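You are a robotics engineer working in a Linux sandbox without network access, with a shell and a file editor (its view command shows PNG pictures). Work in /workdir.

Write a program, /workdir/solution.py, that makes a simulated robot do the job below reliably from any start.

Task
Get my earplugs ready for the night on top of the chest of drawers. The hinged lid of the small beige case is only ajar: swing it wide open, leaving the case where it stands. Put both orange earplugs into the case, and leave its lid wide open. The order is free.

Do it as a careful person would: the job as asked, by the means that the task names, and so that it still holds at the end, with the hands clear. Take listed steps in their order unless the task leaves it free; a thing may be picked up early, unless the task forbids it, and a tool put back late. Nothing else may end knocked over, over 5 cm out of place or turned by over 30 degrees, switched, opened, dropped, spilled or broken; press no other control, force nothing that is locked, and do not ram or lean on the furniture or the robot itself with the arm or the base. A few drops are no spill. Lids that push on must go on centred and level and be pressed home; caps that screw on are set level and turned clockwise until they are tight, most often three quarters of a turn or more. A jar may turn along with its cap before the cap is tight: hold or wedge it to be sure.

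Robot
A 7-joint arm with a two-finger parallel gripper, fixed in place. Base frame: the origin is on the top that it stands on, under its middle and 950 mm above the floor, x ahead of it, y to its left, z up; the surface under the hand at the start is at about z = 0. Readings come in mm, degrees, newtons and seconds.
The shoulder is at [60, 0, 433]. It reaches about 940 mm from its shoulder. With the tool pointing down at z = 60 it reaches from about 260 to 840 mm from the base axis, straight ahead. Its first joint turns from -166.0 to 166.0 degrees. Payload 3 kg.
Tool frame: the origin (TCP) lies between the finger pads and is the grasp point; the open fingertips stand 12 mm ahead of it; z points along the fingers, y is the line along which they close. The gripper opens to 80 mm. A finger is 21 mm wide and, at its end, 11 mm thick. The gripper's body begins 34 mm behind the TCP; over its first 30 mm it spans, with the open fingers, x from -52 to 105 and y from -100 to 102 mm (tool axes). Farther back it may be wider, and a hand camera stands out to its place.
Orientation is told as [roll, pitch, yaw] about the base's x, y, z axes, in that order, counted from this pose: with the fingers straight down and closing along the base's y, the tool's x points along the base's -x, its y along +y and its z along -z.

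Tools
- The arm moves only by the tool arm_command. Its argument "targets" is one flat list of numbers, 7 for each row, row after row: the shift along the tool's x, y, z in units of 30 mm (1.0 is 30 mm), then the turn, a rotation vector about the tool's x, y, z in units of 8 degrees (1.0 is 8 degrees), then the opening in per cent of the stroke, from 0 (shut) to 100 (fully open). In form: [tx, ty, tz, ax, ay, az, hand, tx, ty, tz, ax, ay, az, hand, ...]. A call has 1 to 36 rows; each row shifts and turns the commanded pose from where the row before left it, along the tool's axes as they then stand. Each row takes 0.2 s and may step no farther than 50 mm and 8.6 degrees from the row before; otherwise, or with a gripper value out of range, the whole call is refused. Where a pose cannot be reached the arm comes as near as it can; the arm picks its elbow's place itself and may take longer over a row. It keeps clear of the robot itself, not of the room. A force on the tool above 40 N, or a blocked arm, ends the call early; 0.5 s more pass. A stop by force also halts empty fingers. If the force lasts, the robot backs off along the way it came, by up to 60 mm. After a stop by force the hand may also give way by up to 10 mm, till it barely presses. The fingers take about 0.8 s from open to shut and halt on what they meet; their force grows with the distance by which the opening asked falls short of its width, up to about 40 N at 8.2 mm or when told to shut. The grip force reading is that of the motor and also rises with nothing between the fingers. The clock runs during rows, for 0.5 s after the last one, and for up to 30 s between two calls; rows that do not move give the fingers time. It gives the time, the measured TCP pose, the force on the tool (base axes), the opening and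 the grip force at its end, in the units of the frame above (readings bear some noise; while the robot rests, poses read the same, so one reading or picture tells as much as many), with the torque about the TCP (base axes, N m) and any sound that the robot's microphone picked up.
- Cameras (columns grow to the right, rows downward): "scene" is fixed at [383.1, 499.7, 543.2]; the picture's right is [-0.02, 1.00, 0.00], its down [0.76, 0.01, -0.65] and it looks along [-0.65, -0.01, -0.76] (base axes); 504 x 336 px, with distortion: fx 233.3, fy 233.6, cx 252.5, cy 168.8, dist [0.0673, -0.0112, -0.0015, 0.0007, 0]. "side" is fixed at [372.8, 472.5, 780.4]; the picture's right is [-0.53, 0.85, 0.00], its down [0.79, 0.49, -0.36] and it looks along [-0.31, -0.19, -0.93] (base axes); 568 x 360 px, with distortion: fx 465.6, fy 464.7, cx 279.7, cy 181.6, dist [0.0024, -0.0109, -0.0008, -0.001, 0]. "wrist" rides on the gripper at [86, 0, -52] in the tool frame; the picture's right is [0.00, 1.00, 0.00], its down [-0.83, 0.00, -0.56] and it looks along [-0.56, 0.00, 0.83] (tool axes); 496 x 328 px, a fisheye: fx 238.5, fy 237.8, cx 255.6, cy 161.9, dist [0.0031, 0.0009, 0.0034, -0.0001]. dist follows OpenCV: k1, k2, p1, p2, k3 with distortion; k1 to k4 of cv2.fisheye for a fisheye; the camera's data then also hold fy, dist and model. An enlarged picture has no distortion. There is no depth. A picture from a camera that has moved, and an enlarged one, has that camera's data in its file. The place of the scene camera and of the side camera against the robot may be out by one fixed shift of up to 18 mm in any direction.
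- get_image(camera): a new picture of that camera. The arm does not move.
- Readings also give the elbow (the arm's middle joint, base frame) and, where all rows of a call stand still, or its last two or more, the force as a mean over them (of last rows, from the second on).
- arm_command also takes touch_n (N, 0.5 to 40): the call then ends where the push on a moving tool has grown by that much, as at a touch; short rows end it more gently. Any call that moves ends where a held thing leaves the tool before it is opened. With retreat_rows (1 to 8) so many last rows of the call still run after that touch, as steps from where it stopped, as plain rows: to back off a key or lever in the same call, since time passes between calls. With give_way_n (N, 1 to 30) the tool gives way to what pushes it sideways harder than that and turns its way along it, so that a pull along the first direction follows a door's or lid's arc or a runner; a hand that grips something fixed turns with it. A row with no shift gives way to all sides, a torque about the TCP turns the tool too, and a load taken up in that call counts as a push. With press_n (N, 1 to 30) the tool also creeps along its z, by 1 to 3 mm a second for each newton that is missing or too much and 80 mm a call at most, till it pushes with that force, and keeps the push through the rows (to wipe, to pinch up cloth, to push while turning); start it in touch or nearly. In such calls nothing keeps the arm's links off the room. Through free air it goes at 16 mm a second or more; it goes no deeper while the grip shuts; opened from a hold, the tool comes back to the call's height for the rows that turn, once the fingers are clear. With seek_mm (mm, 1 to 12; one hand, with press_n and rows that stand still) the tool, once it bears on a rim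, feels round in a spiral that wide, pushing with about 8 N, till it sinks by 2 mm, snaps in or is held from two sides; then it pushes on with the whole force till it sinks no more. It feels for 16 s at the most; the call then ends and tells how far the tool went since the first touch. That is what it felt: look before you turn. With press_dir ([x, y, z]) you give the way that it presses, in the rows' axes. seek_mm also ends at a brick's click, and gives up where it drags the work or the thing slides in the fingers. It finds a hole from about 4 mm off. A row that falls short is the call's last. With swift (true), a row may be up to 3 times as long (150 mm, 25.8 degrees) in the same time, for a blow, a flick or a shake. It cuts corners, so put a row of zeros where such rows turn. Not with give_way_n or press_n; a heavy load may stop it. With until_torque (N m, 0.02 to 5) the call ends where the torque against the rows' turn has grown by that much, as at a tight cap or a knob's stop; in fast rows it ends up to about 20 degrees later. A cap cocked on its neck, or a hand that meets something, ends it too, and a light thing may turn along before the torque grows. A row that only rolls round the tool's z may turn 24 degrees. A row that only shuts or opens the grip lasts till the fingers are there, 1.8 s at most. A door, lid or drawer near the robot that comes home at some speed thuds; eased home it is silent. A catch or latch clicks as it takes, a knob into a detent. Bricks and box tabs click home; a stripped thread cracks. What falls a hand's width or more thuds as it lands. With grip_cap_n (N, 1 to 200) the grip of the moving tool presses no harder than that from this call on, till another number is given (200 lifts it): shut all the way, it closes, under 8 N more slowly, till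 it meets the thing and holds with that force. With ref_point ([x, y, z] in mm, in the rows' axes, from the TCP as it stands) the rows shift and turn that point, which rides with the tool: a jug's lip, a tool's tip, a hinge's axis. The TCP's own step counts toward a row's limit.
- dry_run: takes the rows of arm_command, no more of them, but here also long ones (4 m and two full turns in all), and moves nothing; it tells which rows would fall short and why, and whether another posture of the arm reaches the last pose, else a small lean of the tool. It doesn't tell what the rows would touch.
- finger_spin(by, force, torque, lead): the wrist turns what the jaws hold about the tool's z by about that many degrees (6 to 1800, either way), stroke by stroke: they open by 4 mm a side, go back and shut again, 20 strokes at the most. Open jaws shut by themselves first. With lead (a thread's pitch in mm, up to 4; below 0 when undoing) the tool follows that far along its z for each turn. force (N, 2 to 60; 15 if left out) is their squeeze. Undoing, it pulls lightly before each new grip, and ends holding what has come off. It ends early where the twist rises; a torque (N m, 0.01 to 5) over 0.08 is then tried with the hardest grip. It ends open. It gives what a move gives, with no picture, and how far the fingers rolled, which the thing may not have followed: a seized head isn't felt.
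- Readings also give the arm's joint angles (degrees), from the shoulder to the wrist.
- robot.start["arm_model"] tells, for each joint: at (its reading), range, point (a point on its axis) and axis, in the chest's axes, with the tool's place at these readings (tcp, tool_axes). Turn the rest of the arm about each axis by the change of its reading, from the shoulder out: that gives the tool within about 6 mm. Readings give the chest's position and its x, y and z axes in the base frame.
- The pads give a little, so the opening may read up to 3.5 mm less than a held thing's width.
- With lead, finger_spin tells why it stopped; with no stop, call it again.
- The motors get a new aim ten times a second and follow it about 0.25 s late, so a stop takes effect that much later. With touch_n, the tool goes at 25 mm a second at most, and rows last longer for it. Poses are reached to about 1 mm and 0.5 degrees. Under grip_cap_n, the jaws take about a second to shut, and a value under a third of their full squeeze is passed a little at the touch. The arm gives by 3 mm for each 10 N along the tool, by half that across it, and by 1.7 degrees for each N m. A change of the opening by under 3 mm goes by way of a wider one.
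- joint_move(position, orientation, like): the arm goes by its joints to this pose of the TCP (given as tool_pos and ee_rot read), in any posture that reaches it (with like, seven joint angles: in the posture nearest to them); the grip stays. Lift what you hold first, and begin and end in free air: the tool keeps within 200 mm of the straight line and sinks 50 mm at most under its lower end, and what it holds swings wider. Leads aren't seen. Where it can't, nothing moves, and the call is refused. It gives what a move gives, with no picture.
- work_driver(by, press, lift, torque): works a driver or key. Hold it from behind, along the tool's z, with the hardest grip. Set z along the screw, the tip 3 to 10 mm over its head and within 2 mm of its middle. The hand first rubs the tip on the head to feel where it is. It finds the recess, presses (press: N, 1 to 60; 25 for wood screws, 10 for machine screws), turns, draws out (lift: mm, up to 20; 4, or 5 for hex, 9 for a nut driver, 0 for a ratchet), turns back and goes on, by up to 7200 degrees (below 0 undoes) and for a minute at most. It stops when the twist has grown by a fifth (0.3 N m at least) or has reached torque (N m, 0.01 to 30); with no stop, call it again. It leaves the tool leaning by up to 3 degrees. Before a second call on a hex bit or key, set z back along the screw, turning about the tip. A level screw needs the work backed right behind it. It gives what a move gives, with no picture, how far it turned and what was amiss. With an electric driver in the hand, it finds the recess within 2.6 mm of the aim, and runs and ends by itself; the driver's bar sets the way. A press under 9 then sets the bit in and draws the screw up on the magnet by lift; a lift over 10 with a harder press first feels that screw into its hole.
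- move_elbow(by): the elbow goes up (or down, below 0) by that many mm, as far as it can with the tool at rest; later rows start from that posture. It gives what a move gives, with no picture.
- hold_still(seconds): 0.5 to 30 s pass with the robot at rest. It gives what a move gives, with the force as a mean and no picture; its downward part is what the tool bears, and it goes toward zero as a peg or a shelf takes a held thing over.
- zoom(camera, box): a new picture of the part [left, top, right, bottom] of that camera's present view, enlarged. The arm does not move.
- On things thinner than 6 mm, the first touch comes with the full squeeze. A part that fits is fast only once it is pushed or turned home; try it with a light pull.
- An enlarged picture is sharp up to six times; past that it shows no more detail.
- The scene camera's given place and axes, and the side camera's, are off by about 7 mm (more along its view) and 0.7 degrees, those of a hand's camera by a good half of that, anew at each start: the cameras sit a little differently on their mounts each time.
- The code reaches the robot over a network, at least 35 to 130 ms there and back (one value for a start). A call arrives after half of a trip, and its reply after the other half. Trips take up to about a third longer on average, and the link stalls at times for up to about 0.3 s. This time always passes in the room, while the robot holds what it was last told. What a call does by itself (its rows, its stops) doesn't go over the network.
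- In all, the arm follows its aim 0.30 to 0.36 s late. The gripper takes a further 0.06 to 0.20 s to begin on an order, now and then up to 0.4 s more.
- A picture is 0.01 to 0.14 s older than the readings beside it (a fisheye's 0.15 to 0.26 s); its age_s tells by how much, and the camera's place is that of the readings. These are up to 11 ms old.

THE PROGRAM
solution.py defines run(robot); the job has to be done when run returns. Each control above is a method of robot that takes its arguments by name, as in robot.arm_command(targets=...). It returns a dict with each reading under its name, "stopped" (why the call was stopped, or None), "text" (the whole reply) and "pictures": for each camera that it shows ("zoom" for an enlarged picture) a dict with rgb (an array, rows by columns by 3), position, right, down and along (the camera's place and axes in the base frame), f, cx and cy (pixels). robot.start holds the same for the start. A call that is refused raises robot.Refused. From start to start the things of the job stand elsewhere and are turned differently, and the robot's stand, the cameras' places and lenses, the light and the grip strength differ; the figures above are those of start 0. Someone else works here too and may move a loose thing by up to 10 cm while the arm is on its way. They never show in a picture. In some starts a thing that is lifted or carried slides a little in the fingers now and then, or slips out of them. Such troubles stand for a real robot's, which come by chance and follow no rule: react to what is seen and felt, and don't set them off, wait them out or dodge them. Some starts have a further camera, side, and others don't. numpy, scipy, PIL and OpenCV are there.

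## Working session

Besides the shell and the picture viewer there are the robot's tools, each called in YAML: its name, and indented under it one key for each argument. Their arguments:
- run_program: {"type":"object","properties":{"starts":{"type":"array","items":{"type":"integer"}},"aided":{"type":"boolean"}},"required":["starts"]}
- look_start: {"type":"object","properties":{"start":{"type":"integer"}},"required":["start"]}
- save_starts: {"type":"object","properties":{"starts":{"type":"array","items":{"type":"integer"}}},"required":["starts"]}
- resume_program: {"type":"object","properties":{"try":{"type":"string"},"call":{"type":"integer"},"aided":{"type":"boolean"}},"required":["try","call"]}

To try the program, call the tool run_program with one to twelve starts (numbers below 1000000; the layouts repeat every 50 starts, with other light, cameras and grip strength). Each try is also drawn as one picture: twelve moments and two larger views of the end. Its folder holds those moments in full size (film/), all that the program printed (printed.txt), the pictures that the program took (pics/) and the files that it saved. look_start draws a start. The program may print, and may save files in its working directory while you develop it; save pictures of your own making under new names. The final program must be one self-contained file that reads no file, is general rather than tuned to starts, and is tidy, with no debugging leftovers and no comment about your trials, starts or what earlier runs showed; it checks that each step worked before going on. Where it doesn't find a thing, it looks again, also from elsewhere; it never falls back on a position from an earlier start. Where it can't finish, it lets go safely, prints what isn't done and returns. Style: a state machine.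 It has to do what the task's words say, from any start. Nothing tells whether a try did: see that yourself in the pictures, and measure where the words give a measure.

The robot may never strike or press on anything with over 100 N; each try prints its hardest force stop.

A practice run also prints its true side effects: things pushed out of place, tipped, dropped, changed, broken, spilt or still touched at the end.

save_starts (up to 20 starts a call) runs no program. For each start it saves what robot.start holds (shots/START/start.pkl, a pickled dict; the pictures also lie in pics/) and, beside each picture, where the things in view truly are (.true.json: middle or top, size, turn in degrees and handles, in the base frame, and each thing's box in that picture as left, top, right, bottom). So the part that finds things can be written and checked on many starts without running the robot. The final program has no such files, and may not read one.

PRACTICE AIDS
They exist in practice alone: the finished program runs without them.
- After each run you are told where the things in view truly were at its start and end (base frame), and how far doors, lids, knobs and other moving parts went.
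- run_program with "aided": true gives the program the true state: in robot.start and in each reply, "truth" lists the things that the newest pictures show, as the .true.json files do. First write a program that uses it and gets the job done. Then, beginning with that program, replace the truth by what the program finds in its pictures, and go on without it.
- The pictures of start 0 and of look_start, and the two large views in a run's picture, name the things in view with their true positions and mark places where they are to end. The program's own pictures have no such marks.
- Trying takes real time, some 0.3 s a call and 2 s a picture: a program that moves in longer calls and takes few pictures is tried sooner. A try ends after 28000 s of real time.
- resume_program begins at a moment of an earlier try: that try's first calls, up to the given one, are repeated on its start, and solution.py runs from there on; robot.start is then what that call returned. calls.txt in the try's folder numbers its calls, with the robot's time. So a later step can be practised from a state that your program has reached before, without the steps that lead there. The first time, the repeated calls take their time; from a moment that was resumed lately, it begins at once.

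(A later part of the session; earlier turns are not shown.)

```bash
cd /workdir; cat src/00_head.py src/10_kin.py src/20_cam.py
```

```text
"""Open the earplug case on the chest of drawers and put both earplugs into it.

The job is a state machine (class Job). It rests on three parts:
  Sight    finds the chest, the wall, the case and the plugs, and calibrates the wrist camera;
  Planner  chooses hand poses and arm postures that keep clear of the wall and the things;
  Arm      drives the robot along the planned poses.
Lengths are in mm, angles in radians unless they pass through rad().
"""
from dataclasses import dataclass, replace
from itertools import combinations, product

import cv2
import numpy as np
from scipy.optimize import least_squares
from scipy.spatial import cKDTree
from scipy.spatial.transform import Rotation

rad = np.radians
UP = np.array([0.0, 0.0, 1.0])
DOWN_POSE = np.diag([-1.0, 1.0, -1.0])   # tool axes at roll = pitch = yaw = 0
TIP = 12.0                               # fingertips ahead of the TCP
PAD = 4.0                                # the pads' middle ahead of the TCP
STROKE = 80.0
REACH = 780.0                            # from the base axis, with the fingers down
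CAMERA_PLACE = np.array([86.0, 0.0, -52.0])
CAMERA_TILT = rad(34)                    # of its view from the fingers' direction

CHEST_LENGTH, CHEST_DEPTH = 790.0, 450.0
WOOD_TINT = np.array([0.15, 0.27])       # the top's redness and yellowness under white light
WALL_GAP = 10.0                          # between the chest's back edge and the wall

# The case's frame: x along the hinge, y toward the hinge, z up from the top it stands on.
TRAY = np.array([26.2, 20.4, 15.3])      # half length, half width, height
CAVITY = np.array([20.6, 15.3])          # half length, half width
HINGE = np.array([0.0, 21.0, 15.0])
TRAY_BOX = np.array([[0, 0, TRAY[2] / 2], [*TRAY[:2], TRAY[2] / 2]])      # boxes are (centre, half size)
LID_BOX = np.array([[0, -21.1, 3.5], [26.8, 20.7, 3.0]])                  # from the hinge, turning with the lid
TAB_BOX = np.array([[0, -42.5, -2.0], [6.0, 1.0, 5.5]])                   # the latch at the lid's free edge
LID_STOP = rad(115)
LID_ANGLES = rad(np.arange(10, 116, 15))
PLUG_LENGTH, PLUG_RADIUS = 24.0, 4.0
PLUG_AREA = 120.0                        # of its outline from the side
SPOT = 0.4                               # spacing of the grids on which plugs are measured
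HOVER = 58.0                             # above a pick or a drop, for the last look


class Trouble(Exception):
    """A step cannot be done; the message says why."""


# ---------------------------------------------------------------- geometry

def turn(axis, angle):
    return Rotation.from_rotvec(np.asarray(axis, float) * np.asarray(angle)[..., None]).as_matrix()


def heading(angle):
    return np.stack([np.cos(angle), np.sin(angle), np.zeros_like(angle)], -1)


def wrap(angle):
    return (angle + np.pi) % (2 * np.pi) - np.pi


def norm(v):
    return np.linalg.norm(v, axis=-1)


def tool_axes(yaw, lean=0.0, toward=0.0):
    """Fingers down at this yaw, then the wrist leant by `lean` toward the bearing `toward`."""
    return turn(heading(toward + np.pi / 2), lean) @ turn(UP, yaw) @ DOWN_POSE


def grid(*axes):
    return np.stack(np.meshgrid(*axes, indexing="ij"), -1).reshape(-1, len(axes)).astype(float)


def in_batches(function, count, size=500):
    """Call a function on runs of indices and join the arrays that it gives."""
    parts = [function(k) for k in np.array_split(np.arange(count), 1 + count // size)]
    return [np.concatenate(arrays) for arrays in zip(*parts)]


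def box_distance(points, centre, half, radius=0.0):
    """Signed distance from points to a box with rounded edges."""
    d = np.abs(points - centre) - half + radius
    return norm(np.maximum(d, 0)) + np.minimum(d.max(-1), 0) - radius


@dataclass
class Pose:
    """The TCP and the tool's axes, or arrays of them: paths, and batches of paths."""
    p: np.ndarray
    R: np.ndarray

    @classmethod
    def of(cls, reading):
        R = Rotation.from_euler("xyz", reading["ee_rot"], degrees=True).as_matrix() @ DOWN_POSE
        return cls(np.array(reading["tool_pos"], float), R)

    def __getitem__(self, index):
        return Pose(self.p[index], self.R[index])

    def __len__(self):
        return len(self.p)

    def moved(self, shift):
        return Pose(self.p + shift, self.R)

    def backed(self, distance):
        return self.moved(-distance * self.R[:, 2])

    def gap_to(self, other):
        return norm(other.p - self.p), Rotation.from_matrix(self.R.T @ other.R).magnitude()

    def steps_to(self, other, step, angle):
        """Evenly spaced poses up to and including `other`."""
        rotvec = Rotation.from_matrix(self.R.T @ other.R).as_rotvec()
        count = max(1, int(np.ceil(max(norm(other.p - self.p) / step, norm(rotvec) / angle))))
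        return [Pose(self.p + (other.p - self.p) * k / count, self.R @ turn(rotvec, k / count))
                for k in range(1, count + 1)]


def stack(poses):
    return Pose(np.array([pose.p for pose in poses]), np.array([pose.R for pose in poses]))


def shifted_paths(R, places):
    """A batch of paths along which each hand keeps its orientation."""
    return Pose(np.stack(places, 1), np.repeat(R[:, None], len(places), 1))


def subdivide(start, way, step, angle):
    poses = [start]
    for pose in way:
        poses += poses[-1].steps_to(pose, step, angle)
    return poses[1:]


@dataclass
class Chest:
    """The chest's top: the middle of its back edge and the bearing from there into the wall."""
    back: np.ndarray
    bearing: float

    @property
    def height(self):
        return self.back[2]

    def point(self, along, out, up=0.0):
        """The point `along` the back edge from its middle and `out` from the wall's side."""
        along, out = np.asarray(along, float)[..., None], np.asarray(out, float)[..., None]
        return self.back + along * heading(self.bearing - np.pi / 2) - out * heading(self.bearing) + up * UP

    def along(self, points):
        return (points - self.back) @ heading(self.bearing - np.pi / 2)

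    def out(self, points):
        return (self.back - points) @ heading(self.bearing)

    def agrees_with(self, other):
        return (abs(self.out(other.back)) < 40 and abs(self.height - other.height) < 40
                and abs(wrap(self.bearing - other.bearing)) < rad(7))


# ---------------------------------------------------------------- the robot's shape

# Boxes around the hand, in the tool frame: (centre, half size).
HAND_BOXES = np.array([
    [[0, 1, -81], [29.5, 100, 47]],      # body
    [[-37, 0, -75], [15, 25, 30]],       # block opposite the camera
    [[88, 0, -69], [19, 16, 23]],        # camera
    [[48, 0, -85], [28, 8, 37]],         # camera stalk
    [[48, 48, -138], [33, 33, 30]],      # grip on the last link
    [[0, 1.5, -79], [55.5, 107, 56]],    # the body's rounded middle
    [[0, 0, -185], [48, 48, 110]],       # wrist
], float)
HAND_ROUNDING = np.array([0, 0, 0, 0, 26, 55, 46], float)
# Boxes around one finger; y counts outward from the pad.
FINGER_BOXES = np.array([
    [[0, 5.5, 8], [10.5, 5.5, 4]],
    [[0, 6.5, -1], [10.5, 6.5, 5]],
    [[0, 10, -10], [10.5, 10, 4]],
    [[0, 13.5, -24], [10.5, 13.5, 10]],
], float)
# Balls around the links: joint, shift along an axis (index, mm) twice, radius.
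LINK_BALLS = np.array([
    (2, 2, -110, 2, 0, 68), (2, 2, -20, 2, 0, 68), (3, 3, 55, 3, 0, 72), (3, 3, -55, 3, 0, 72),
    (4, 4, -290, 5, 0, 66), (4, 4, -200, 5, 25, 66), (4, 4, -110, 5, 75, 52), (4, 4, 0, 5, 80, 60),
    (4, 4, 0, 5, 0, 62), (6, 6, -155, 6, 0, 54), (6, 6, -90, 6, 0, 54),
])
STAND = np.array([[-17, 45, 50], [188, 175, 50]], float)
POSTS = np.array([[60, 0, 85, 480], [-150, 168, 50, 1100]], float)   # x, y, radius, top
CORNERS = grid([-1, 1], [-1, 1], [-1, 1])


def finger_boxes(opening):
    left = FINGER_BOXES.copy()
    left[:, 0, 1] += opening / 2
    right = left.copy()
    right[:, 0, 1] *= -1
    return np.concatenate([left, right])


def corners_of(boxes):
    return (boxes[:, None, 0] + boxes[:, None, 1] * CORNERS).reshape(-1, 3)


def surface_dots(box, spacing):
    unit = grid(*(np.linspace(-1, 1, 1 + int(np.ceil(2 * half / spacing))) for half in box[1]))
    return box[0] + box[1] * unit[np.abs(unit).max(1) > 0.999]


class Kinematics:
    """The arm's joints. Every method takes a batch of postures (rows of seven angles)."""

    def __init__(self, start):
        model, origin = start["arm_model"], np.array(start["chest position"])
        self.zero = rad(model["at"])
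        self.low, self.high = rad(model["range"]).T
        self.points = np.array(model["point"]) + origin
        self.axes = np.array(model["axis"]) / norm(np.array(model["axis"]))[:, None]
        self.skews = np.cross(np.eye(3), self.axes[:, None])
        self.tcp = np.array(model["tcp"]) + origin
        self.tool = Rotation.from_matrix(np.array(model["tool_axes"]).T).as_matrix()

    def forward(self, q):
        """The TCP, the tool's axes, and a point and the axis of each joint."""
        R, t = np.tile(np.eye(3), (len(q), 1, 1)), np.zeros((len(q), 3))
        points, axes = [], []
        for point, axis, skew, angle in zip(self.points, self.axes, self.skews, (q - self.zero).T):
            points.append(R @ point + t)
            axes.append(R @ axis)
            angle = angle[:, None, None]
            R = R @ (np.eye(3) + np.sin(angle) * skew + (1 - np.cos(angle)) * (skew @ skew))
            t = points[-1] - R @ point
        return R @ self.tcp + t, R @ self.tool, np.stack(points, 1), np.stack(axes, 1)

    def tool_poses(self, q):
        return Pose(*self.forward(q)[:2])

    def solve(self, q, poses, rounds):
        """Go from q to the poses by the least joint motion, as the arm does. Gives q and the miss."""
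        for k in range(rounds + 1):
            tcp, tool, points, axes = self.forward(q)
            miss = np.hstack([(poses.p - tcp) / 1000, Rotation.from_matrix(poses.R @ tool.transpose(0, 2, 1)).as_rotvec()])
            if k == rounds:
                return q, 1000 * norm(miss[:, :3]) + 200 * norm(miss[:, 3:])
            Jt = np.concatenate([np.cross(axes, tcp[:, None] - points) / 1000, axes], 2)
            dq = (Jt @ np.linalg.solve(Jt.transpose(0, 2, 1) @ Jt + 1e-4 * np.eye(6), miss[..., None]))[..., 0]
            q = np.clip(q + dq / np.maximum(1, np.abs(dq).max(1, keepdims=True) / 0.35), self.low, self.high)

    def joint_room(self, q):
        return np.minimum(q - self.low, self.high - q).min(1)

    def link_balls(self, q):
        _, _, points, axes = self.forward(q)
        joint, a, da, b, db, radius = LINK_BALLS.T
        return points[:, joint] + axes[:, a] * da[:, None] + axes[:, b] * db[:, None], radius

    def outline_balls(self, q):
        """Balls that cover the whole robot in one posture, to mask it in pictures."""
        tcp, tool, points, _ = self.forward(q[None])
        links, radii = self.link_balls(q[None])
        hand = tcp + np.vstack([grid([0], [-70, 0, 70], [-15, -80]), [[85, 0, -65]]]) @ tool[0].T
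        trunk = np.vstack([points[0, 0] + grid([0], [0], [-300, -200, -100, 0]), (points[0, 0] + points[0, 2]) / 2])
        stand = STAND[0] + grid([-130, 0, 130], [-120, 0, 120], [35])
        return (np.vstack([links[0], hand, trunk, stand]),
                np.concatenate([radii, [45] * len(hand), [95] * len(trunk), [70] * len(stand)]))


# ---------------------------------------------------------------- pictures

class View:
    """A picture with its camera. `mount` corrects the camera: shift and turn in its own axes."""

    def __init__(self, picture, mount=None):
        self.picture = picture
        self.rgb = picture["rgb"]
        self.size = np.array(self.rgb.shape[1::-1])
        self.focal = np.array([picture["f"], picture.get("fy", picture["f"])])
        self.centre = np.array([picture["cx"], picture["cy"]]) - 0.5     # counted from the first pixel's middle
        self.fisheye = picture.get("model") == "fisheye"
        self.dist = picture.get("dist")
        self.position = np.array(picture["position"], float)
        self.axes = np.column_stack([picture["right"], picture["down"], picture["along"]])
        if mount is not None:
            self.position = self.position + self.axes @ mount[:3]
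            self.axes = self.axes @ turn(mount[3:], 1)

    def project(self, points):
        c = (points - self.position) @ self.axes
        if self.fisheye:
            r = norm(c[..., :2])[..., None] + 1e-9
            theta = np.arctan2(r, c[..., 2:])
            xy = c[..., :2] / r * theta * np.polyval([*self.dist[::-1], 1], theta ** 2)
        else:
            xy = np.clip(c[..., :2] / np.maximum(c[..., 2:], 1e-3), -2, 2)
            if self.dist is not None:
                k1, k2, p1, p2, k3 = self.dist
                r2 = (xy ** 2).sum(-1, keepdims=True)
                xy = xy * (np.polyval([k3, k2, k1, 1], r2) + 2 * (xy @ [p2, p1])[..., None]) + r2 * [p2, p1]
        return self.centre + self.focal * xy

    def rays(self, pixels):
        xy = (np.asarray(pixels, float) - self.centre) / self.focal
        if self.fisheye:
            bent = norm(xy)[..., None] + 1e-9
            theta = bent
            for _ in range(4):
                theta = bent / np.polyval([*self.dist[::-1], 1], theta ** 2)
            xy = xy / bent * np.tan(np.minimum(theta, 1.5))
        rays = xy @ self.axes[:, :2].T + self.axes[:, 2]
        return rays / norm(rays)[..., None]

    def on_plane(self, pixels, height):
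        rays = self.rays(pixels)
        return self.position + rays * (height - self.position[2]) / np.minimum(rays[..., 2:], -1e-3)

    def sees(self, points, margin=3):
        pixels = self.project(points)
        offset = points - self.position
        return ((pixels > margin).all(-1) & (pixels < self.size - 1 - margin).all(-1)
                & (offset @ self.axes[:, 2] > 0.47 * norm(offset)))

    def sample(self, image, points):
        """The image's values at a two-dimensional array of points."""
        pixels = self.project(points).astype(np.float32)
        return cv2.remap(image, pixels[..., 0], pixels[..., 1], cv2.INTER_LINEAR, borderMode=cv2.BORDER_REPLICATE)

    def mask_without(self, balls, radii):
        """1 where the picture shows something other than these balls."""
        mask = np.ones(self.rgb.shape[:2], np.float32)
        depth = (balls - self.position) @ self.axes[:, 2]
        for pixel, d, radius in zip(self.project(balls), depth, radii):
            if d > radius:
                cv2.circle(mask, tuple(int(v) for v in pixel), int(self.focal[0] * radius / d), 0, -1)
        return mask

    def mask_without_hand(self, pose, opening):
        """1 where a wrist picture shows something other than the hand."""
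        mask = np.ones(self.rgb.shape[:2], np.float32)
        slices = [[[0, y, -60], [21, 15, 26]] for y in range(-90, 91, 30)]
        for centre, half in [*finger_boxes(opening), *np.array(slices, float)]:
            pixels = self.project(pose.p + (centre + (half + 3) * CORNERS) @ pose.R.T)
            cv2.fillConvexPoly(mask, cv2.convexHull(pixels.astype(np.int32)), 0)
        return mask


def colour_maps(rgb, blur=0.8):
    """Log brightness, redness (log R/G) and yellowness (log G/B): the last two hardly change in shade."""
    logs = np.log(cv2.GaussianBlur(rgb.astype(np.float32), (0, 0), blur) + 2)
    return logs[..., 1], logs[..., 0] - logs[..., 1], logs[..., 1] - logs[..., 2]


def ramp(value, low, high):
    return np.clip((value - low) / (high - low), 0, 1)


def wood_and_wall(rgb):
    """How much each pixel looks like the oak top, and like the plain grey wall."""
    light, red, yellow = colour_maps(rgb)
    lit = ramp(light, np.log(22), np.log(35))
    wood = ramp(red + yellow, 0.22, 0.32) * ramp(red, 0.03, 0.08) * ramp(red, 0.5, 0.35) * lit
    wall = ramp(red + yellow, 0.2, 0.12) * ramp(red, 0.05, 0.01) * ramp(yellow, -0.03, 0.01) * lit
    rough = cv2.GaussianBlur(np.abs(light - cv2.GaussianBlur(light, (0, 0), 3)), (0, 0), 3)
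    return wood.astype(np.float32), wall.astype(np.float32), (wall * ramp(rough, 0.02, 0.008)).astype(np.float32)


def fit_chest(views, masks, heights, indoors):
    """Place the chest's top so that the pictures show wood inside its long edges and wall behind it.

    `indoors` are points that lie on the room's side of the wall. Gives the chest, or None.
    """
    cell, reach, gap = 12.0, 92, 2
    side = np.arange(-reach, reach + 1) * cell
    length, depth = round(CHEST_LENGTH / cell), round(CHEST_DEPTH / cell)
    images = []
    for view, mask in zip(views, masks):
        wood, grey, plain = wood_and_wall(view.rgb)
        images.append(np.dstack([wood, 1 - wood, grey, plain]) * mask[..., None])
    best = (-np.inf, None)
    for height in heights:
        points = grid(side, side, [height]).reshape(len(side), len(side), 3).transpose(1, 0, 2)
        flats = [(view.sample(image, points) * view.sees(points)[..., None]).astype(np.float32)
                 for view, image in zip(views, images)]
        for bearing in rad(np.arange(0, 360, 3)):
            first = reach + int(np.max(indoors @ heading(bearing)) / cell)
            if first >= len(side) - 10:
                continue
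            # Rows run into the wall, columns along it.
            basis = np.column_stack([heading(bearing - np.pi / 2)[:2], heading(bearing)[:2]])
            warp = np.column_stack([basis, reach - basis @ [reach, reach]])
            edges = area = 0
            for flat in flats:
                turned = cv2.warpAffine(flat, warp, flat.shape[:2], flags=cv2.WARP_INVERSE_MAP | cv2.INTER_LINEAR)
                wood, other, grey, plain = cv2.split(turned)
                back = np.roll(wood, gap, 0) * np.roll(grey, -gap, 0) * (0.3 + np.roll(plain, -4 * gap, 0))
                front = np.roll(wood, -gap, 0) * np.roll(other - plain, gap, 0)
                against = np.roll(wood, -2 * gap, 0) + np.roll(plain, 2 * gap, 0)
                edges = edges + back - 0.7 * against + 0.5 * np.roll(front, depth, 0)
                area = area + wood - 0.5 * other
            score = cv2.blur(edges, (length, 3)) + 0.3 * np.roll(cv2.blur(area, (length, depth)), depth // 2, 0)
            middles = np.stack(np.meshgrid(side, side - CHEST_DEPTH / 2), -1) @ basis.T
            score[(middles[..., 0] < 0) | (norm(middles) > REACH)] = -np.inf
            score[:first] = -np.inf
            row, column = np.unravel_index(score.argmax(), score.shape)
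            if score[row, column] > best[0]:
                middle = basis @ (np.array([column, row]) - reach) * cell
                best = (score[row, column], Chest(np.array([*middle, height]), wrap(bearing)))
    return best[1]
```

```bash
cd /workdir; cat src/22_calib.py src/24_case.py src/26_plug.py src/28_search.py
```

```text
def smooth(image, mask, sigma):
    """A blur that draws only on the pixels in the mask."""
    return cv2.GaussianBlur(image * mask, (0, 0), sigma) / (cv2.GaussianBlur(mask, (0, 0), sigma) + 1e-4)


def grain_map(view, mask, points):
    """The wood's grain as this view shows it at a grid of points, and where it is seen."""
    light, red, yellow = colour_maps(view.rgb, 0.5)
    seen = (view.sample(mask, points) * view.sees(points) > 0.99).astype(np.float32)
    wood = view.sample(wood_and_wall(view.rgb)[0], points) * seen
    flat = view.sample(light, points)
    wood = (cv2.erode(wood, np.ones((3, 3))) > 0.3).astype(np.float32)
    grain = smooth(flat, wood, 0.8) - smooth(flat, wood, 4)
    return np.clip(grain, -0.08, 0.08) * wood, wood


def match_grain(a, b, seen_a, seen_b, half, search):
    """Find patches of map a in map b. Gives their cells in both, and each match's sharpness (2 x 2)."""
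    whole_a, whole_b = (cv2.blur(seen, (2 * half + 1,) * 2) > 0.85 for seen in (seen_a, seen_b))
    edge, matches = half + search, []
    for row, column in product(range(edge, a.shape[0] - edge, half), range(edge, a.shape[1] - edge, half)):
        if not (whole_a[row, column] and whole_b[row, column]):
            continue
        fit = cv2.matchTemplate(b[row - edge:row + edge + 1, column - edge:column + edge + 1],
                                a[row - half:row + half + 1, column - half:column + half + 1], cv2.TM_CCOEFF_NORMED)
        r, c = np.unravel_index(fit.argmax(), fit.shape)
        if fit[r, c] < 0.55 or min(r, c) == 0 or max(r, c) == 2 * search:
            continue
        f = fit[r - 1:r + 2, c - 1:c + 2].astype(float)
        mixed = (f[0, 2] + f[2, 0] - f[0, 0] - f[2, 2]) / 4
        bend = np.array([[2 * f[1, 1] - f[0, 1] - f[2, 1], mixed], [mixed, 2 * f[1, 1] - f[1, 0] - f[1, 2]]])
        if np.linalg.eigvalsh(bend)[0] > 1e-3:
            shift = np.linalg.solve(bend, [(f[2, 1] - f[0, 1]) / 2, (f[1, 2] - f[1, 0]) / 2])
            matches.append(([row, column], np.array([row + r, column + c]) - search + np.clip(shift, -1, 1),
                            np.linalg.cholesky(bend / (1.1 - f[1, 1]))))
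    return [np.array(part) for part in zip(*matches)]


def calibrate(pictures, masks, middle, mount):
    """Find the camera's mount and the top's height at which the pictures agree on the wood's grain.

    `middle` is a point near the middle of what they show. Gives the mount, the height and how many patches agree.
    """
    guess, spread = np.array([*mount, middle[2]]), np.array([3, 3, 3, 0.007, 0.007, 0.007])
    for cell, half, search, tolerance in ((3.5, 16, 22, 8.0), (2.0, 16, 10, 2.0), (1.3, 16, 5, 0.6), (1.3, 16, 3, 0.4)):
        side = np.arange(-400, 400, cell)
        corner = np.array([*(middle[:2] + side[0]), guess[6]])
        points = (grid(side - side[0], side - side[0], [0]) + corner).reshape(len(side), len(side), 3)
        views = [View(picture, guess[:6]) for picture in pictures]
        maps = [grain_map(view, mask, points) for view, mask in zip(views, masks)]
        pairs = []
        for i, j in combinations(range(len(views)), 2):
            found = match_grain(maps[i][0], maps[j][0], maps[i][1], maps[j][1], half, search)
            if found:
                here, there = (corner + cell * np.pad(cells, ((0, 0), (0, 1))) for cells in found[:2])
                pairs.append((i, j, views[i].project(here), views[j].project(there), found[2]))
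        if not pairs:
            return mount, middle[2], 0

        def gaps(x):
            cameras, rows = [View(picture, x[:6]) for picture in pictures], []
            for i, j, a, b, sharpness in pairs:
                gap = (cameras[i].on_plane(a, x[6]) - cameras[j].on_plane(b, x[6]))[:, None, :2]
                rows.append((gap @ sharpness)[:, 0] * 600 / (cameras[i].position[2] + cameras[j].position[2] - 2 * x[6]))
            return np.vstack(rows)

        if cell > 3:
            heights = guess[6] + np.arange(-100, 101, 5)
            guess[6] = max(heights, key=lambda z: np.exp(-(norm(gaps([*guess[:6], z])) / tolerance) ** 2).sum())
        guess = least_squares(lambda x: np.append(gaps(x) / tolerance, 0.7 * x[:6] / spread), guess,
                              loss="cauchy", x_scale=[*spread, 3]).x
    return guess[:6], guess[6], int((norm(gaps(guess)) < tolerance).sum())


def blend(views, masks, images, points):
    """What each view's image holds at a grid of points (views, rows, columns), and whether it sees them."""
    seen = np.array([(view.sample(mask, points) > 0.99) & view.sees(points) for view, mask in zip(views, masks)])
    return np.array([view.sample(image, points) for view, image in zip(views, images)]), seen


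def white_balance(views, masks, points):
    """Factors for red, green and blue that give the wood at these points its true tint."""
    tints, seen = blend(views, masks, [np.dstack(colour_maps(view.rgb)[1:]) for view in views], points)
    red, yellow = WOOD_TINT - np.median(tints[seen], 0)
    return np.exp([red, 0, -yellow])


def balanced(picture, gains):
    return {**picture, "rgb": (picture["rgb"] * gains).astype(np.float32)}


def refine_chest(views, masks, chest):
    """Fit the long edges of the top, whose height is known, to the pictures. Gives the chest and the edge's contrast."""
    woods = [wood_and_wall(view.rgb)[0] for view in views]
    along = np.arange(-330, 331, 6.0)
    for turns, span in ((np.arange(-14, 14.1, 1), 110), (np.arange(-1, 1.01, 0.125), 12)):
        fits, out = [], np.arange(-span - 4, span + 4.1, 1.0)
        for trial in (replace(chest, bearing=chest.bearing + angle) for angle in rad(turns)):
            steps = []
            for edge in (0, CHEST_DEPTH):
                wood, seen = blend(views, masks, woods, trial.point(along[None], edge + out[:, None]))
                steps.append(((wood[:, 8:] - wood[:, :-8]) * seen[:, 8:] * seen[:, :-8]).mean((0, 2)))
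            score = np.convolve(steps[0] - 0.5 * cv2.erode(steps[1], np.ones(7)).ravel(), np.ones(7) / 7, "same")
            fits.append((score.max(), replace(trial, back=trial.point(0, out[4 + score.argmax()]))))
        contrast, chest = max(fits, key=lambda fit: fit[0])
    return chest, contrast


# ---------------------------------------------------------------- the case

@dataclass
class Case:
    place: np.ndarray     # the middle of its underside
    yaw: float
    lid: float

    @property
    def axes(self):
        return turn(UP, self.yaw)

    @property
    def lid_axes(self):
        return self.axes @ turn([-1, 0, 0], self.lid)

    @property
    def hinge(self):
        return self.place + self.axes @ HINGE

    def to_tray(self, points):
        return (points - self.place) @ self.axes

    def to_lid(self, points):
        return (points - self.hinge) @ self.lid_axes

    def lid_dots(self):
        return self.hinge + np.vstack([surface_dots(LID_BOX, 6), surface_dots(TAB_BOX, 4)]) @ self.lid_axes.T

    def dots(self):
        """Points on its surface, in and around the tray and on the lid."""
        rim = CASE_EDGES[CASE_EDGES[:, 0] == 0]
        tray = rim[:, 2:5] + rim[:, 1:2] * (rim[:, 5:8] + rim[:, 8:]) * 0.8
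        return np.vstack([self.place + tray @ self.axes.T, self.lid_dots()])

    def distance(self, points):
        """From points to the case, whose tray counts as solid."""
        on_lid = self.to_lid(points)
        return np.min([box_distance(self.to_tray(points), *TRAY_BOX, 3), box_distance(on_lid, *LID_BOX, 2),
                       box_distance(on_lid, *TAB_BOX)], 0)

    def hides(self, points, eye):
        """Whether the lid, or for points outside it the tray, stands between the points and the eye."""
        in_tray, on_lid = self.to_tray(points), self.to_lid(points)
        outside = (np.abs(in_tray[..., :2]) > TRAY[:2]).any(-1)
        return ray_meets(on_lid, self.to_lid(eye) - on_lid, LID_BOX) | outside & ray_meets(in_tray, self.to_tray(eye) - in_tray, TRAY_BOX)

    def shift_from(self, other):
        """How far its corners lie from those of the other estimate."""
        return norm(self.place - other.place) + 30 * abs(wrap(self.yaw - other.yaw))


def outline(on_lid, centre, half, corner, rounding, up, inward=False):
    """Points along one edge of a rounded slab: on the lid?, rounding, place, and the two faces' normals."""
    rows = []
    for k in range(4):
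        normal, side = heading(k * np.pi / 2), heading((k + 1) * np.pi / 2)
        deep, wide = half[k % 2] - corner, half[1 - k % 2] - corner
        count = max(1, round(wide / 2.5))
        spots = [(normal * deep + side * wide * (2 * n + 1 - count) / count, normal) for n in range(count)]
        spots.append((normal * deep + side * wide, heading((k + 0.5) * np.pi / 2)))
        rows += [[on_lid, rounding, *(centre + spot + out * (corner - rounding) - up * rounding * UP),
                  *(-out if inward else out), *(up * UP)] for spot, out in spots]
    return np.array(rows)


CASE_EDGES = np.vstack([
    outline(0, np.zeros(3), TRAY, 7, 5.5, -1),
    outline(0, TRAY[2] * UP, TRAY, 7, 3, 1),
    outline(0, TRAY[2] * UP, CAVITY, 4, 0, 1, inward=True),
    outline(1, LID_BOX[0] - LID_BOX[1] * UP, LID_BOX[1], 3, 2.2, -1),
    outline(1, LID_BOX[0] + LID_BOX[1] * UP, LID_BOX[1], 3, 1.9, 1),
])


def ray_meets(origin, direction, box):
    """Whether rays pass through a box ahead of their origins."""
    near = (box[0] - origin) / (direction + 1e-9)
    span = (box[1] - 0.7) / np.abs(direction + 1e-9)
    return (near + span).min(-1) > np.maximum((near - span).max(-1), 0)


def case_edges(guesses, height, eye):
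    """The edges of cases (x, y, yaw, lid) that `eye` sees: points, directions across them, weights, on the outline?"""
    x, y, yaw, lid = guesses.T
    tray = Rotation.from_rotvec(yaw[:, None] * UP)
    frames = [tray.as_matrix(), (tray * Rotation.from_rotvec(lid[:, None] * [-1, 0, 0])).as_matrix()]
    place = np.column_stack([x, y, np.full(len(x), height)])
    origins = [place, place + frames[0] @ HINGE]
    eyes = [np.einsum("ni,nij->nj", eye - origin, frame)[:, None] for origin, frame in zip(origins, frames)]
    parts = []
    for part, other, box in ((0, 1, LID_BOX), (1, 0, TRAY_BOX)):
        edges = CASE_EDGES[CASE_EDGES[:, 0] == part]
        rounding, spot, side, face = edges[:, 1:2], edges[:, 2:5], edges[:, 5:8], edges[:, 8:]
        sight = eyes[part] - spot
        a, b = ((sight * normal).sum(-1, keepdims=True) for normal in (side, face))
        across = (b * side - a * face) * np.sign(b) / np.hypot(a, b)
        back = frames[part].transpose(0, 2, 1)
        points = (spot + rounding * across) @ back + origins[part][:, None]
        local = (points - origins[other][:, None]) @ frames[other]
        seen = np.where(rounding > 0, a * b < 0, b > 0)[..., 0] & ~ray_meets(local, eyes[other] - local, box)
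        outer = (rounding[:, 0] > 0) & ~ray_meets(local, local - eyes[other], box)
        parts.append((points, across @ back, seen * np.hypot(a, b)[..., 0] / norm(sight), outer))
    return [np.concatenate(pair, 1) for pair in zip(*parts)]


def edge_support(views, images, guesses, height, blur):
    """How well the pictures bear out the edges of each guess, from about -1 (not at all) to 1."""
    total = 0
    for view, image in zip(views, images):
        points, across, weight, outer = case_edges(guesses, height, view.position)
        inside, outside = (view.sample(image, points + side * blur * across) for side in (-1, 1))
        light, red, yellow, _ = np.moveaxis(outside - inside, -1, 0)
        # The top is browner than the case; other things behind it merely differ.
        tint = np.hypot(red, yellow) * np.where(red + yellow > 0, 1, 0.5)
        strength = np.where(outer, np.hypot(tint / 0.05, light / 0.25), np.abs(light) / 0.15)
        weight = weight * inside[..., 3] * view.sees(points)
        total = total + (weight * (strength - 0.8) / (strength + 0.8)).sum(1)
    return total / (35 * len(views))


def fit_case(views, masks, guesses, height, steps):
    """Improve on the best guesses (x, y, yaw, lid) by ever smaller random steps (mm). Gives a case and its support."""
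    random = np.random.default_rng(0)
    for step in steps:
        blur = max(0.4, 0.7 * step)
        images = []
        for view, mask in zip(views, masks):
            scale = view.focal[0] / norm(view.position - [*guesses[0, :2], height])
            images.append(np.dstack([*colour_maps(view.rgb, max(0.5, 0.7 * blur * scale)), mask]))
            blur = max(blur, 0.8 / scale)
        for _ in range(2):
            support = np.concatenate([edge_support(views, images, part, height, blur)
                                      for part in np.array_split(guesses, 1 + len(guesses) // 1000)])
            guesses, kept = guesses[np.argsort(-support)], []
            while len(guesses) and len(kept) < (12 if step > 1 else 4):
                kept.append(guesses[0])
                guesses = guesses[norm((guesses - guesses[0]) * [1, 1, 25, 25]) > 2.5 * step]
            moves = random.normal(size=(len(kept), 40, 4)) * step / [1, 1, 25, 25] * (np.arange(40) > 0)[:, None]
            guesses = (np.array(kept)[:, None] + moves).reshape(-1, 4)
            guesses[:, 3] = np.clip(guesses[:, 3], 0, LID_STOP + 0.1)
    x, y, yaw, lid = guesses[0]
    return Case(np.array([x, y, height]), wrap(yaw), lid), support.max()


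# ---------------------------------------------------------------- the plugs

@dataclass
class Plug:
    place: np.ndarray     # its middle
    axis: np.ndarray
    length: float         # of the orange patch that shows it

    def dots(self):
        """Points on its outline, seen from above."""
        along, aside = grid(np.linspace(-0.5, 0.5, 5) * PLUG_LENGTH, [-PLUG_RADIUS, PLUG_RADIUS]).T
        return self.place + np.outer(along, self.axis) + np.outer(aside, np.cross(self.axis, UP))


def orange(view):
    """How much each pixel looks like a plug: far redder than the wood."""
    light, red, yellow = colour_maps(view.rgb, 0.5 if view.fisheye else 1.0)
    wood = wood_and_wall(view.rgb)[0] > 0.5
    usual = np.median(red[wood]) if wood.mean() > 0.05 else 0.17
    return (ramp(red - usual, 0.1, 0.4) * ramp(yellow, 0.1, 0.25) * ramp(light, 2.0, 2.5)).astype(np.float32)


def orange_spots(view, mask, frame, reach):
    """A grid of points on the frame's x-y plane, in that frame, and whether each shows as orange."""
    side = np.arange(-reach, reach, SPOT)
    local = grid(side, side, [0]).reshape(len(side), len(side), 3)
    points = frame.p + local @ frame.R.T
    return local, view.sample(orange(view) * mask, points) * view.sees(points) > 0.5


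def patches(points, shown):
    """The orange patches on such a grid, as plugs."""
    count, labels = cv2.connectedComponents(cv2.dilate(shown.astype(np.uint8), np.ones((5, 5))))
    plugs = []
    for spots in (points[(labels == k) & shown] for k in range(1, count)):
        if len(spots) * SPOT ** 2 > 25:
            centre = spots.mean(0)
            axis = np.linalg.svd(spots - centre, full_matrices=False)[2][0]
            low, high = np.percentile((spots - centre) @ axis, [0.5, 99.5])
            plugs.append(Plug(centre + axis * (low + high) / 2, axis, high - low))
    return plugs


def plugs_around(view, mask, middle, reach):
    """The plugs within `reach` of a point, taken to lie at its height; the nearest first."""
    local, shown = orange_spots(view, mask, Pose(middle, np.eye(3)), reach)
    return sorted(patches(middle + local, shown), key=lambda plug: norm(plug.place - middle))


def gripped(plug, pose):
    """The plug in the frame of the tool that closes on it here: the pads centre it and square it up."""
    place, axis = (plug.place - pose.p) @ pose.R, plug.axis @ pose.R
    axis = axis * ([1, 0, 1] if abs(axis[1]) < 0.7 else [0, 1, 0])
    return replace(plug, place=place * [1, 0, 1], axis=axis / norm(axis))


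def plug_in_hand(view, pose, held):
    """The held plug where the picture shows it, if it has slid along the pads."""
    lengthwise = abs(held.axis[0]) > 0.5
    way = held.axis * np.sign(held.axis[0]) if lengthwise else np.array([1.0, 0, 0])
    along = np.arange(-28, 32, SPOT)
    local = held.place + along[:, None, None] * way + grid([0], np.linspace(-3, 3, 7), [0])
    blurred = cv2.GaussianBlur(view.rgb.astype(np.float32), (0, 0), 1.5)
    red, green, _ = cv2.split(view.sample(blurred, pose.p + local @ pose.R.T))
    shown = ((red > 1.55 * green + 3).sum(1) > 1).astype(np.uint8)       # holds in the deep shade between the pads
    runs = cv2.connectedComponentsWithStats(cv2.morphologyEx(shown[None], cv2.MORPH_CLOSE, np.ones((1, 9))))[2][1:]
    # Another plug may show behind either end, so the end that has moved least tells the slide.
    far, near = (-PLUG_LENGTH / 2, PLUG_LENGTH / 2 + 3) if lengthwise else (-2 * PLUG_RADIUS, 2 * PLUG_RADIUS - 1)
    slides = [slide for first, _, count, *_ in runs if count * SPOT > 8
              for slide in (along[first] - far, along[first + count - 1] - near) if abs(slide) < 12]
    return replace(held, place=held.place + way * min(slides, key=abs, default=0))


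def in_tray(view, mask, case):
    """Points on the plugs that lie in the case's tray, and how many plugs' worth of orange they are."""
    middle = case.place + 7 * UP
    local, shown = orange_spots(view, mask, Pose(middle, case.axes), 30)
    points = middle + local[shown] @ case.axes.T
    at_rim = case.to_tray(view.on_plane(view.project(points), case.place[2] + TRAY[2]))
    points = points[(np.abs(local[shown][:, :2]) < CAVITY + 1).all(1) & (np.abs(at_rim[:, :2]) < CAVITY + 3).all(1)]
    sight = view.position - middle
    return points, len(points) * SPOT ** 2 * sight[2] / norm(sight) / PLUG_AREA


def on_rim(view, mask, case):
    """Points on the part of a plug that lies on the tray's rim instead of inside it; none if the rim is bare."""
    level = case.place + (TRAY[2] + PLUG_RADIUS / 2) * UP
    local, shown = orange_spots(view, mask, Pose(level, case.axes), 42)
    beyond = box_distance(local[..., :2], 0, CAVITY, 4)
    _, labels = cv2.connectedComponents((shown & (beyond > 0)).astype(np.uint8))
    covered = np.bincount(labels[(beyond > 2) & (beyond < 4.5)], minlength=labels.max() + 1)[1:] * SPOT ** 2
    return level + local[np.isin(labels, 1 + np.flatnonzero(covered > 6))] @ case.axes.T


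def on_end(view, mask, case, inside):
    """Points on the shortest orange patch in the tray: a plug that stands on its end shows as one."""
    found = [plug for plug in plugs_around(view, mask, case.place + 7 * UP, 30) if norm(inside - plug.place).min() < 4]
    return inside[norm(inside - min(found, key=lambda plug: plug.length).place) < 9] if found else inside


# ---------------------------------------------------------------- searching the top

def against_wood(view, mask):
    """Brightness, redness and yellowness, each less that of the wood in the same picture."""
    maps = np.dstack(colour_maps(view.rgb))
    wood = wood_and_wall(view.rgb)[0] * mask > 0.5
    return maps - np.median(maps[wood] if wood.any() else maps.reshape(-1, 3), 0)


def top_map(views, masks, images, chest, up, cell):
    """The mean of the views' images on a grid of points over the top, where the arm can reach. Gives both."""
    points = chest.point(np.arange(-600, 600, cell)[None], np.arange(0, CHEST_DEPTH, cell)[:, None], up)
    values, seen = blend(views, masks, images, points)
    reached = (norm(points[..., :2]) < REACH) & (box_distance(points, *STAND) > 40)
    return ((values * seen).sum(0) / np.maximum(seen.sum(0), min(2, len(views))) * reached).astype(np.float32), points


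def peaks(image, points, least, apart, most):
    image, found = image.copy(), []
    while len(found) < most and image.max() > least:
        found.append(points.reshape(-1, 3)[image.argmax()])
        image[norm(points - found[-1]) < apart] = 0
    return found


def case_spots(views, masks, chest):
    """Places of pale patches as large as the case with wood around them, likeliest first."""
    tints = [cv2.split(against_wood(view, mask)) for view, mask in zip(views, masks)]
    woods = [ramp(red + yellow, -0.16, -0.08) for _, red, yellow in tints]
    pales = [(1 - wood) * ramp(red, -0.185, -0.15) * ramp(light, -0.9, -0.6) for wood, (light, red, _) in zip(woods, tints)]
    pale, points = top_map(views, masks, pales, chest, 15, 3)
    around = cv2.GaussianBlur(top_map(views, masks, woods, chest, 0, 3)[0], (0, 0), 16)
    return peaks(cv2.GaussianBlur(pale, (0, 0), 5, borderType=cv2.BORDER_CONSTANT) * around, points, 0.1, 45, 8)


def plug_spots(views, masks, chest):
    """Places of small orange patches, likeliest first."""
    red, points = top_map(views, masks, [orange(view) for view in views], chest, PLUG_RADIUS, 1.5)
    return peaks(cv2.GaussianBlur(red, (0, 0), 2) - cv2.GaussianBlur(red, (0, 0), 10), points, 0.1, 22, 4)


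def clutter_dots(views, masks, chest):
    """Points in small dark things that stand on the top."""
    images = []
    for view, mask in zip(views, masks):
        light, red, yellow = cv2.split(against_wood(view, mask))
        images.append(ramp(light, -0.4, -0.7) * ramp(red + yellow, -0.15, -0.3))
    dark, points = top_map(views, masks, images, chest, 14, 3)
    _, labels, stats, _ = cv2.connectedComponentsWithStats(cv2.erode((dark > 0.55).astype(np.uint8), np.ones((4, 4))))
    solid = cv2.dilate((stats[labels, cv2.CC_STAT_AREA] < 500).astype(np.uint8), np.ones((6, 6)))
    spots = points[::2, ::2][solid[::2, ::2] > 0]
    return np.vstack([spots, spots + 14 * UP])


def case_guesses(spot):
    """Cases (x, y, yaw, lid) at any yaw around a spot, which may lie on the tray or toward a lid that stands open."""
    kinds = np.array([[25, 0], [65, 8], [112, 0], [112, 11], [112, 22]])
    x, y, yaw, kind = grid([-5, 0, 5], [-5, 0, 5], rad(np.arange(0, 360, 15)), np.arange(len(kinds))).T
    lid, back = kinds[kind.astype(int)].T
    return np.column_stack([spot[0] + x + back * np.sin(yaw), spot[1] + y - back * np.cos(yaw), yaw, rad(lid)])
```

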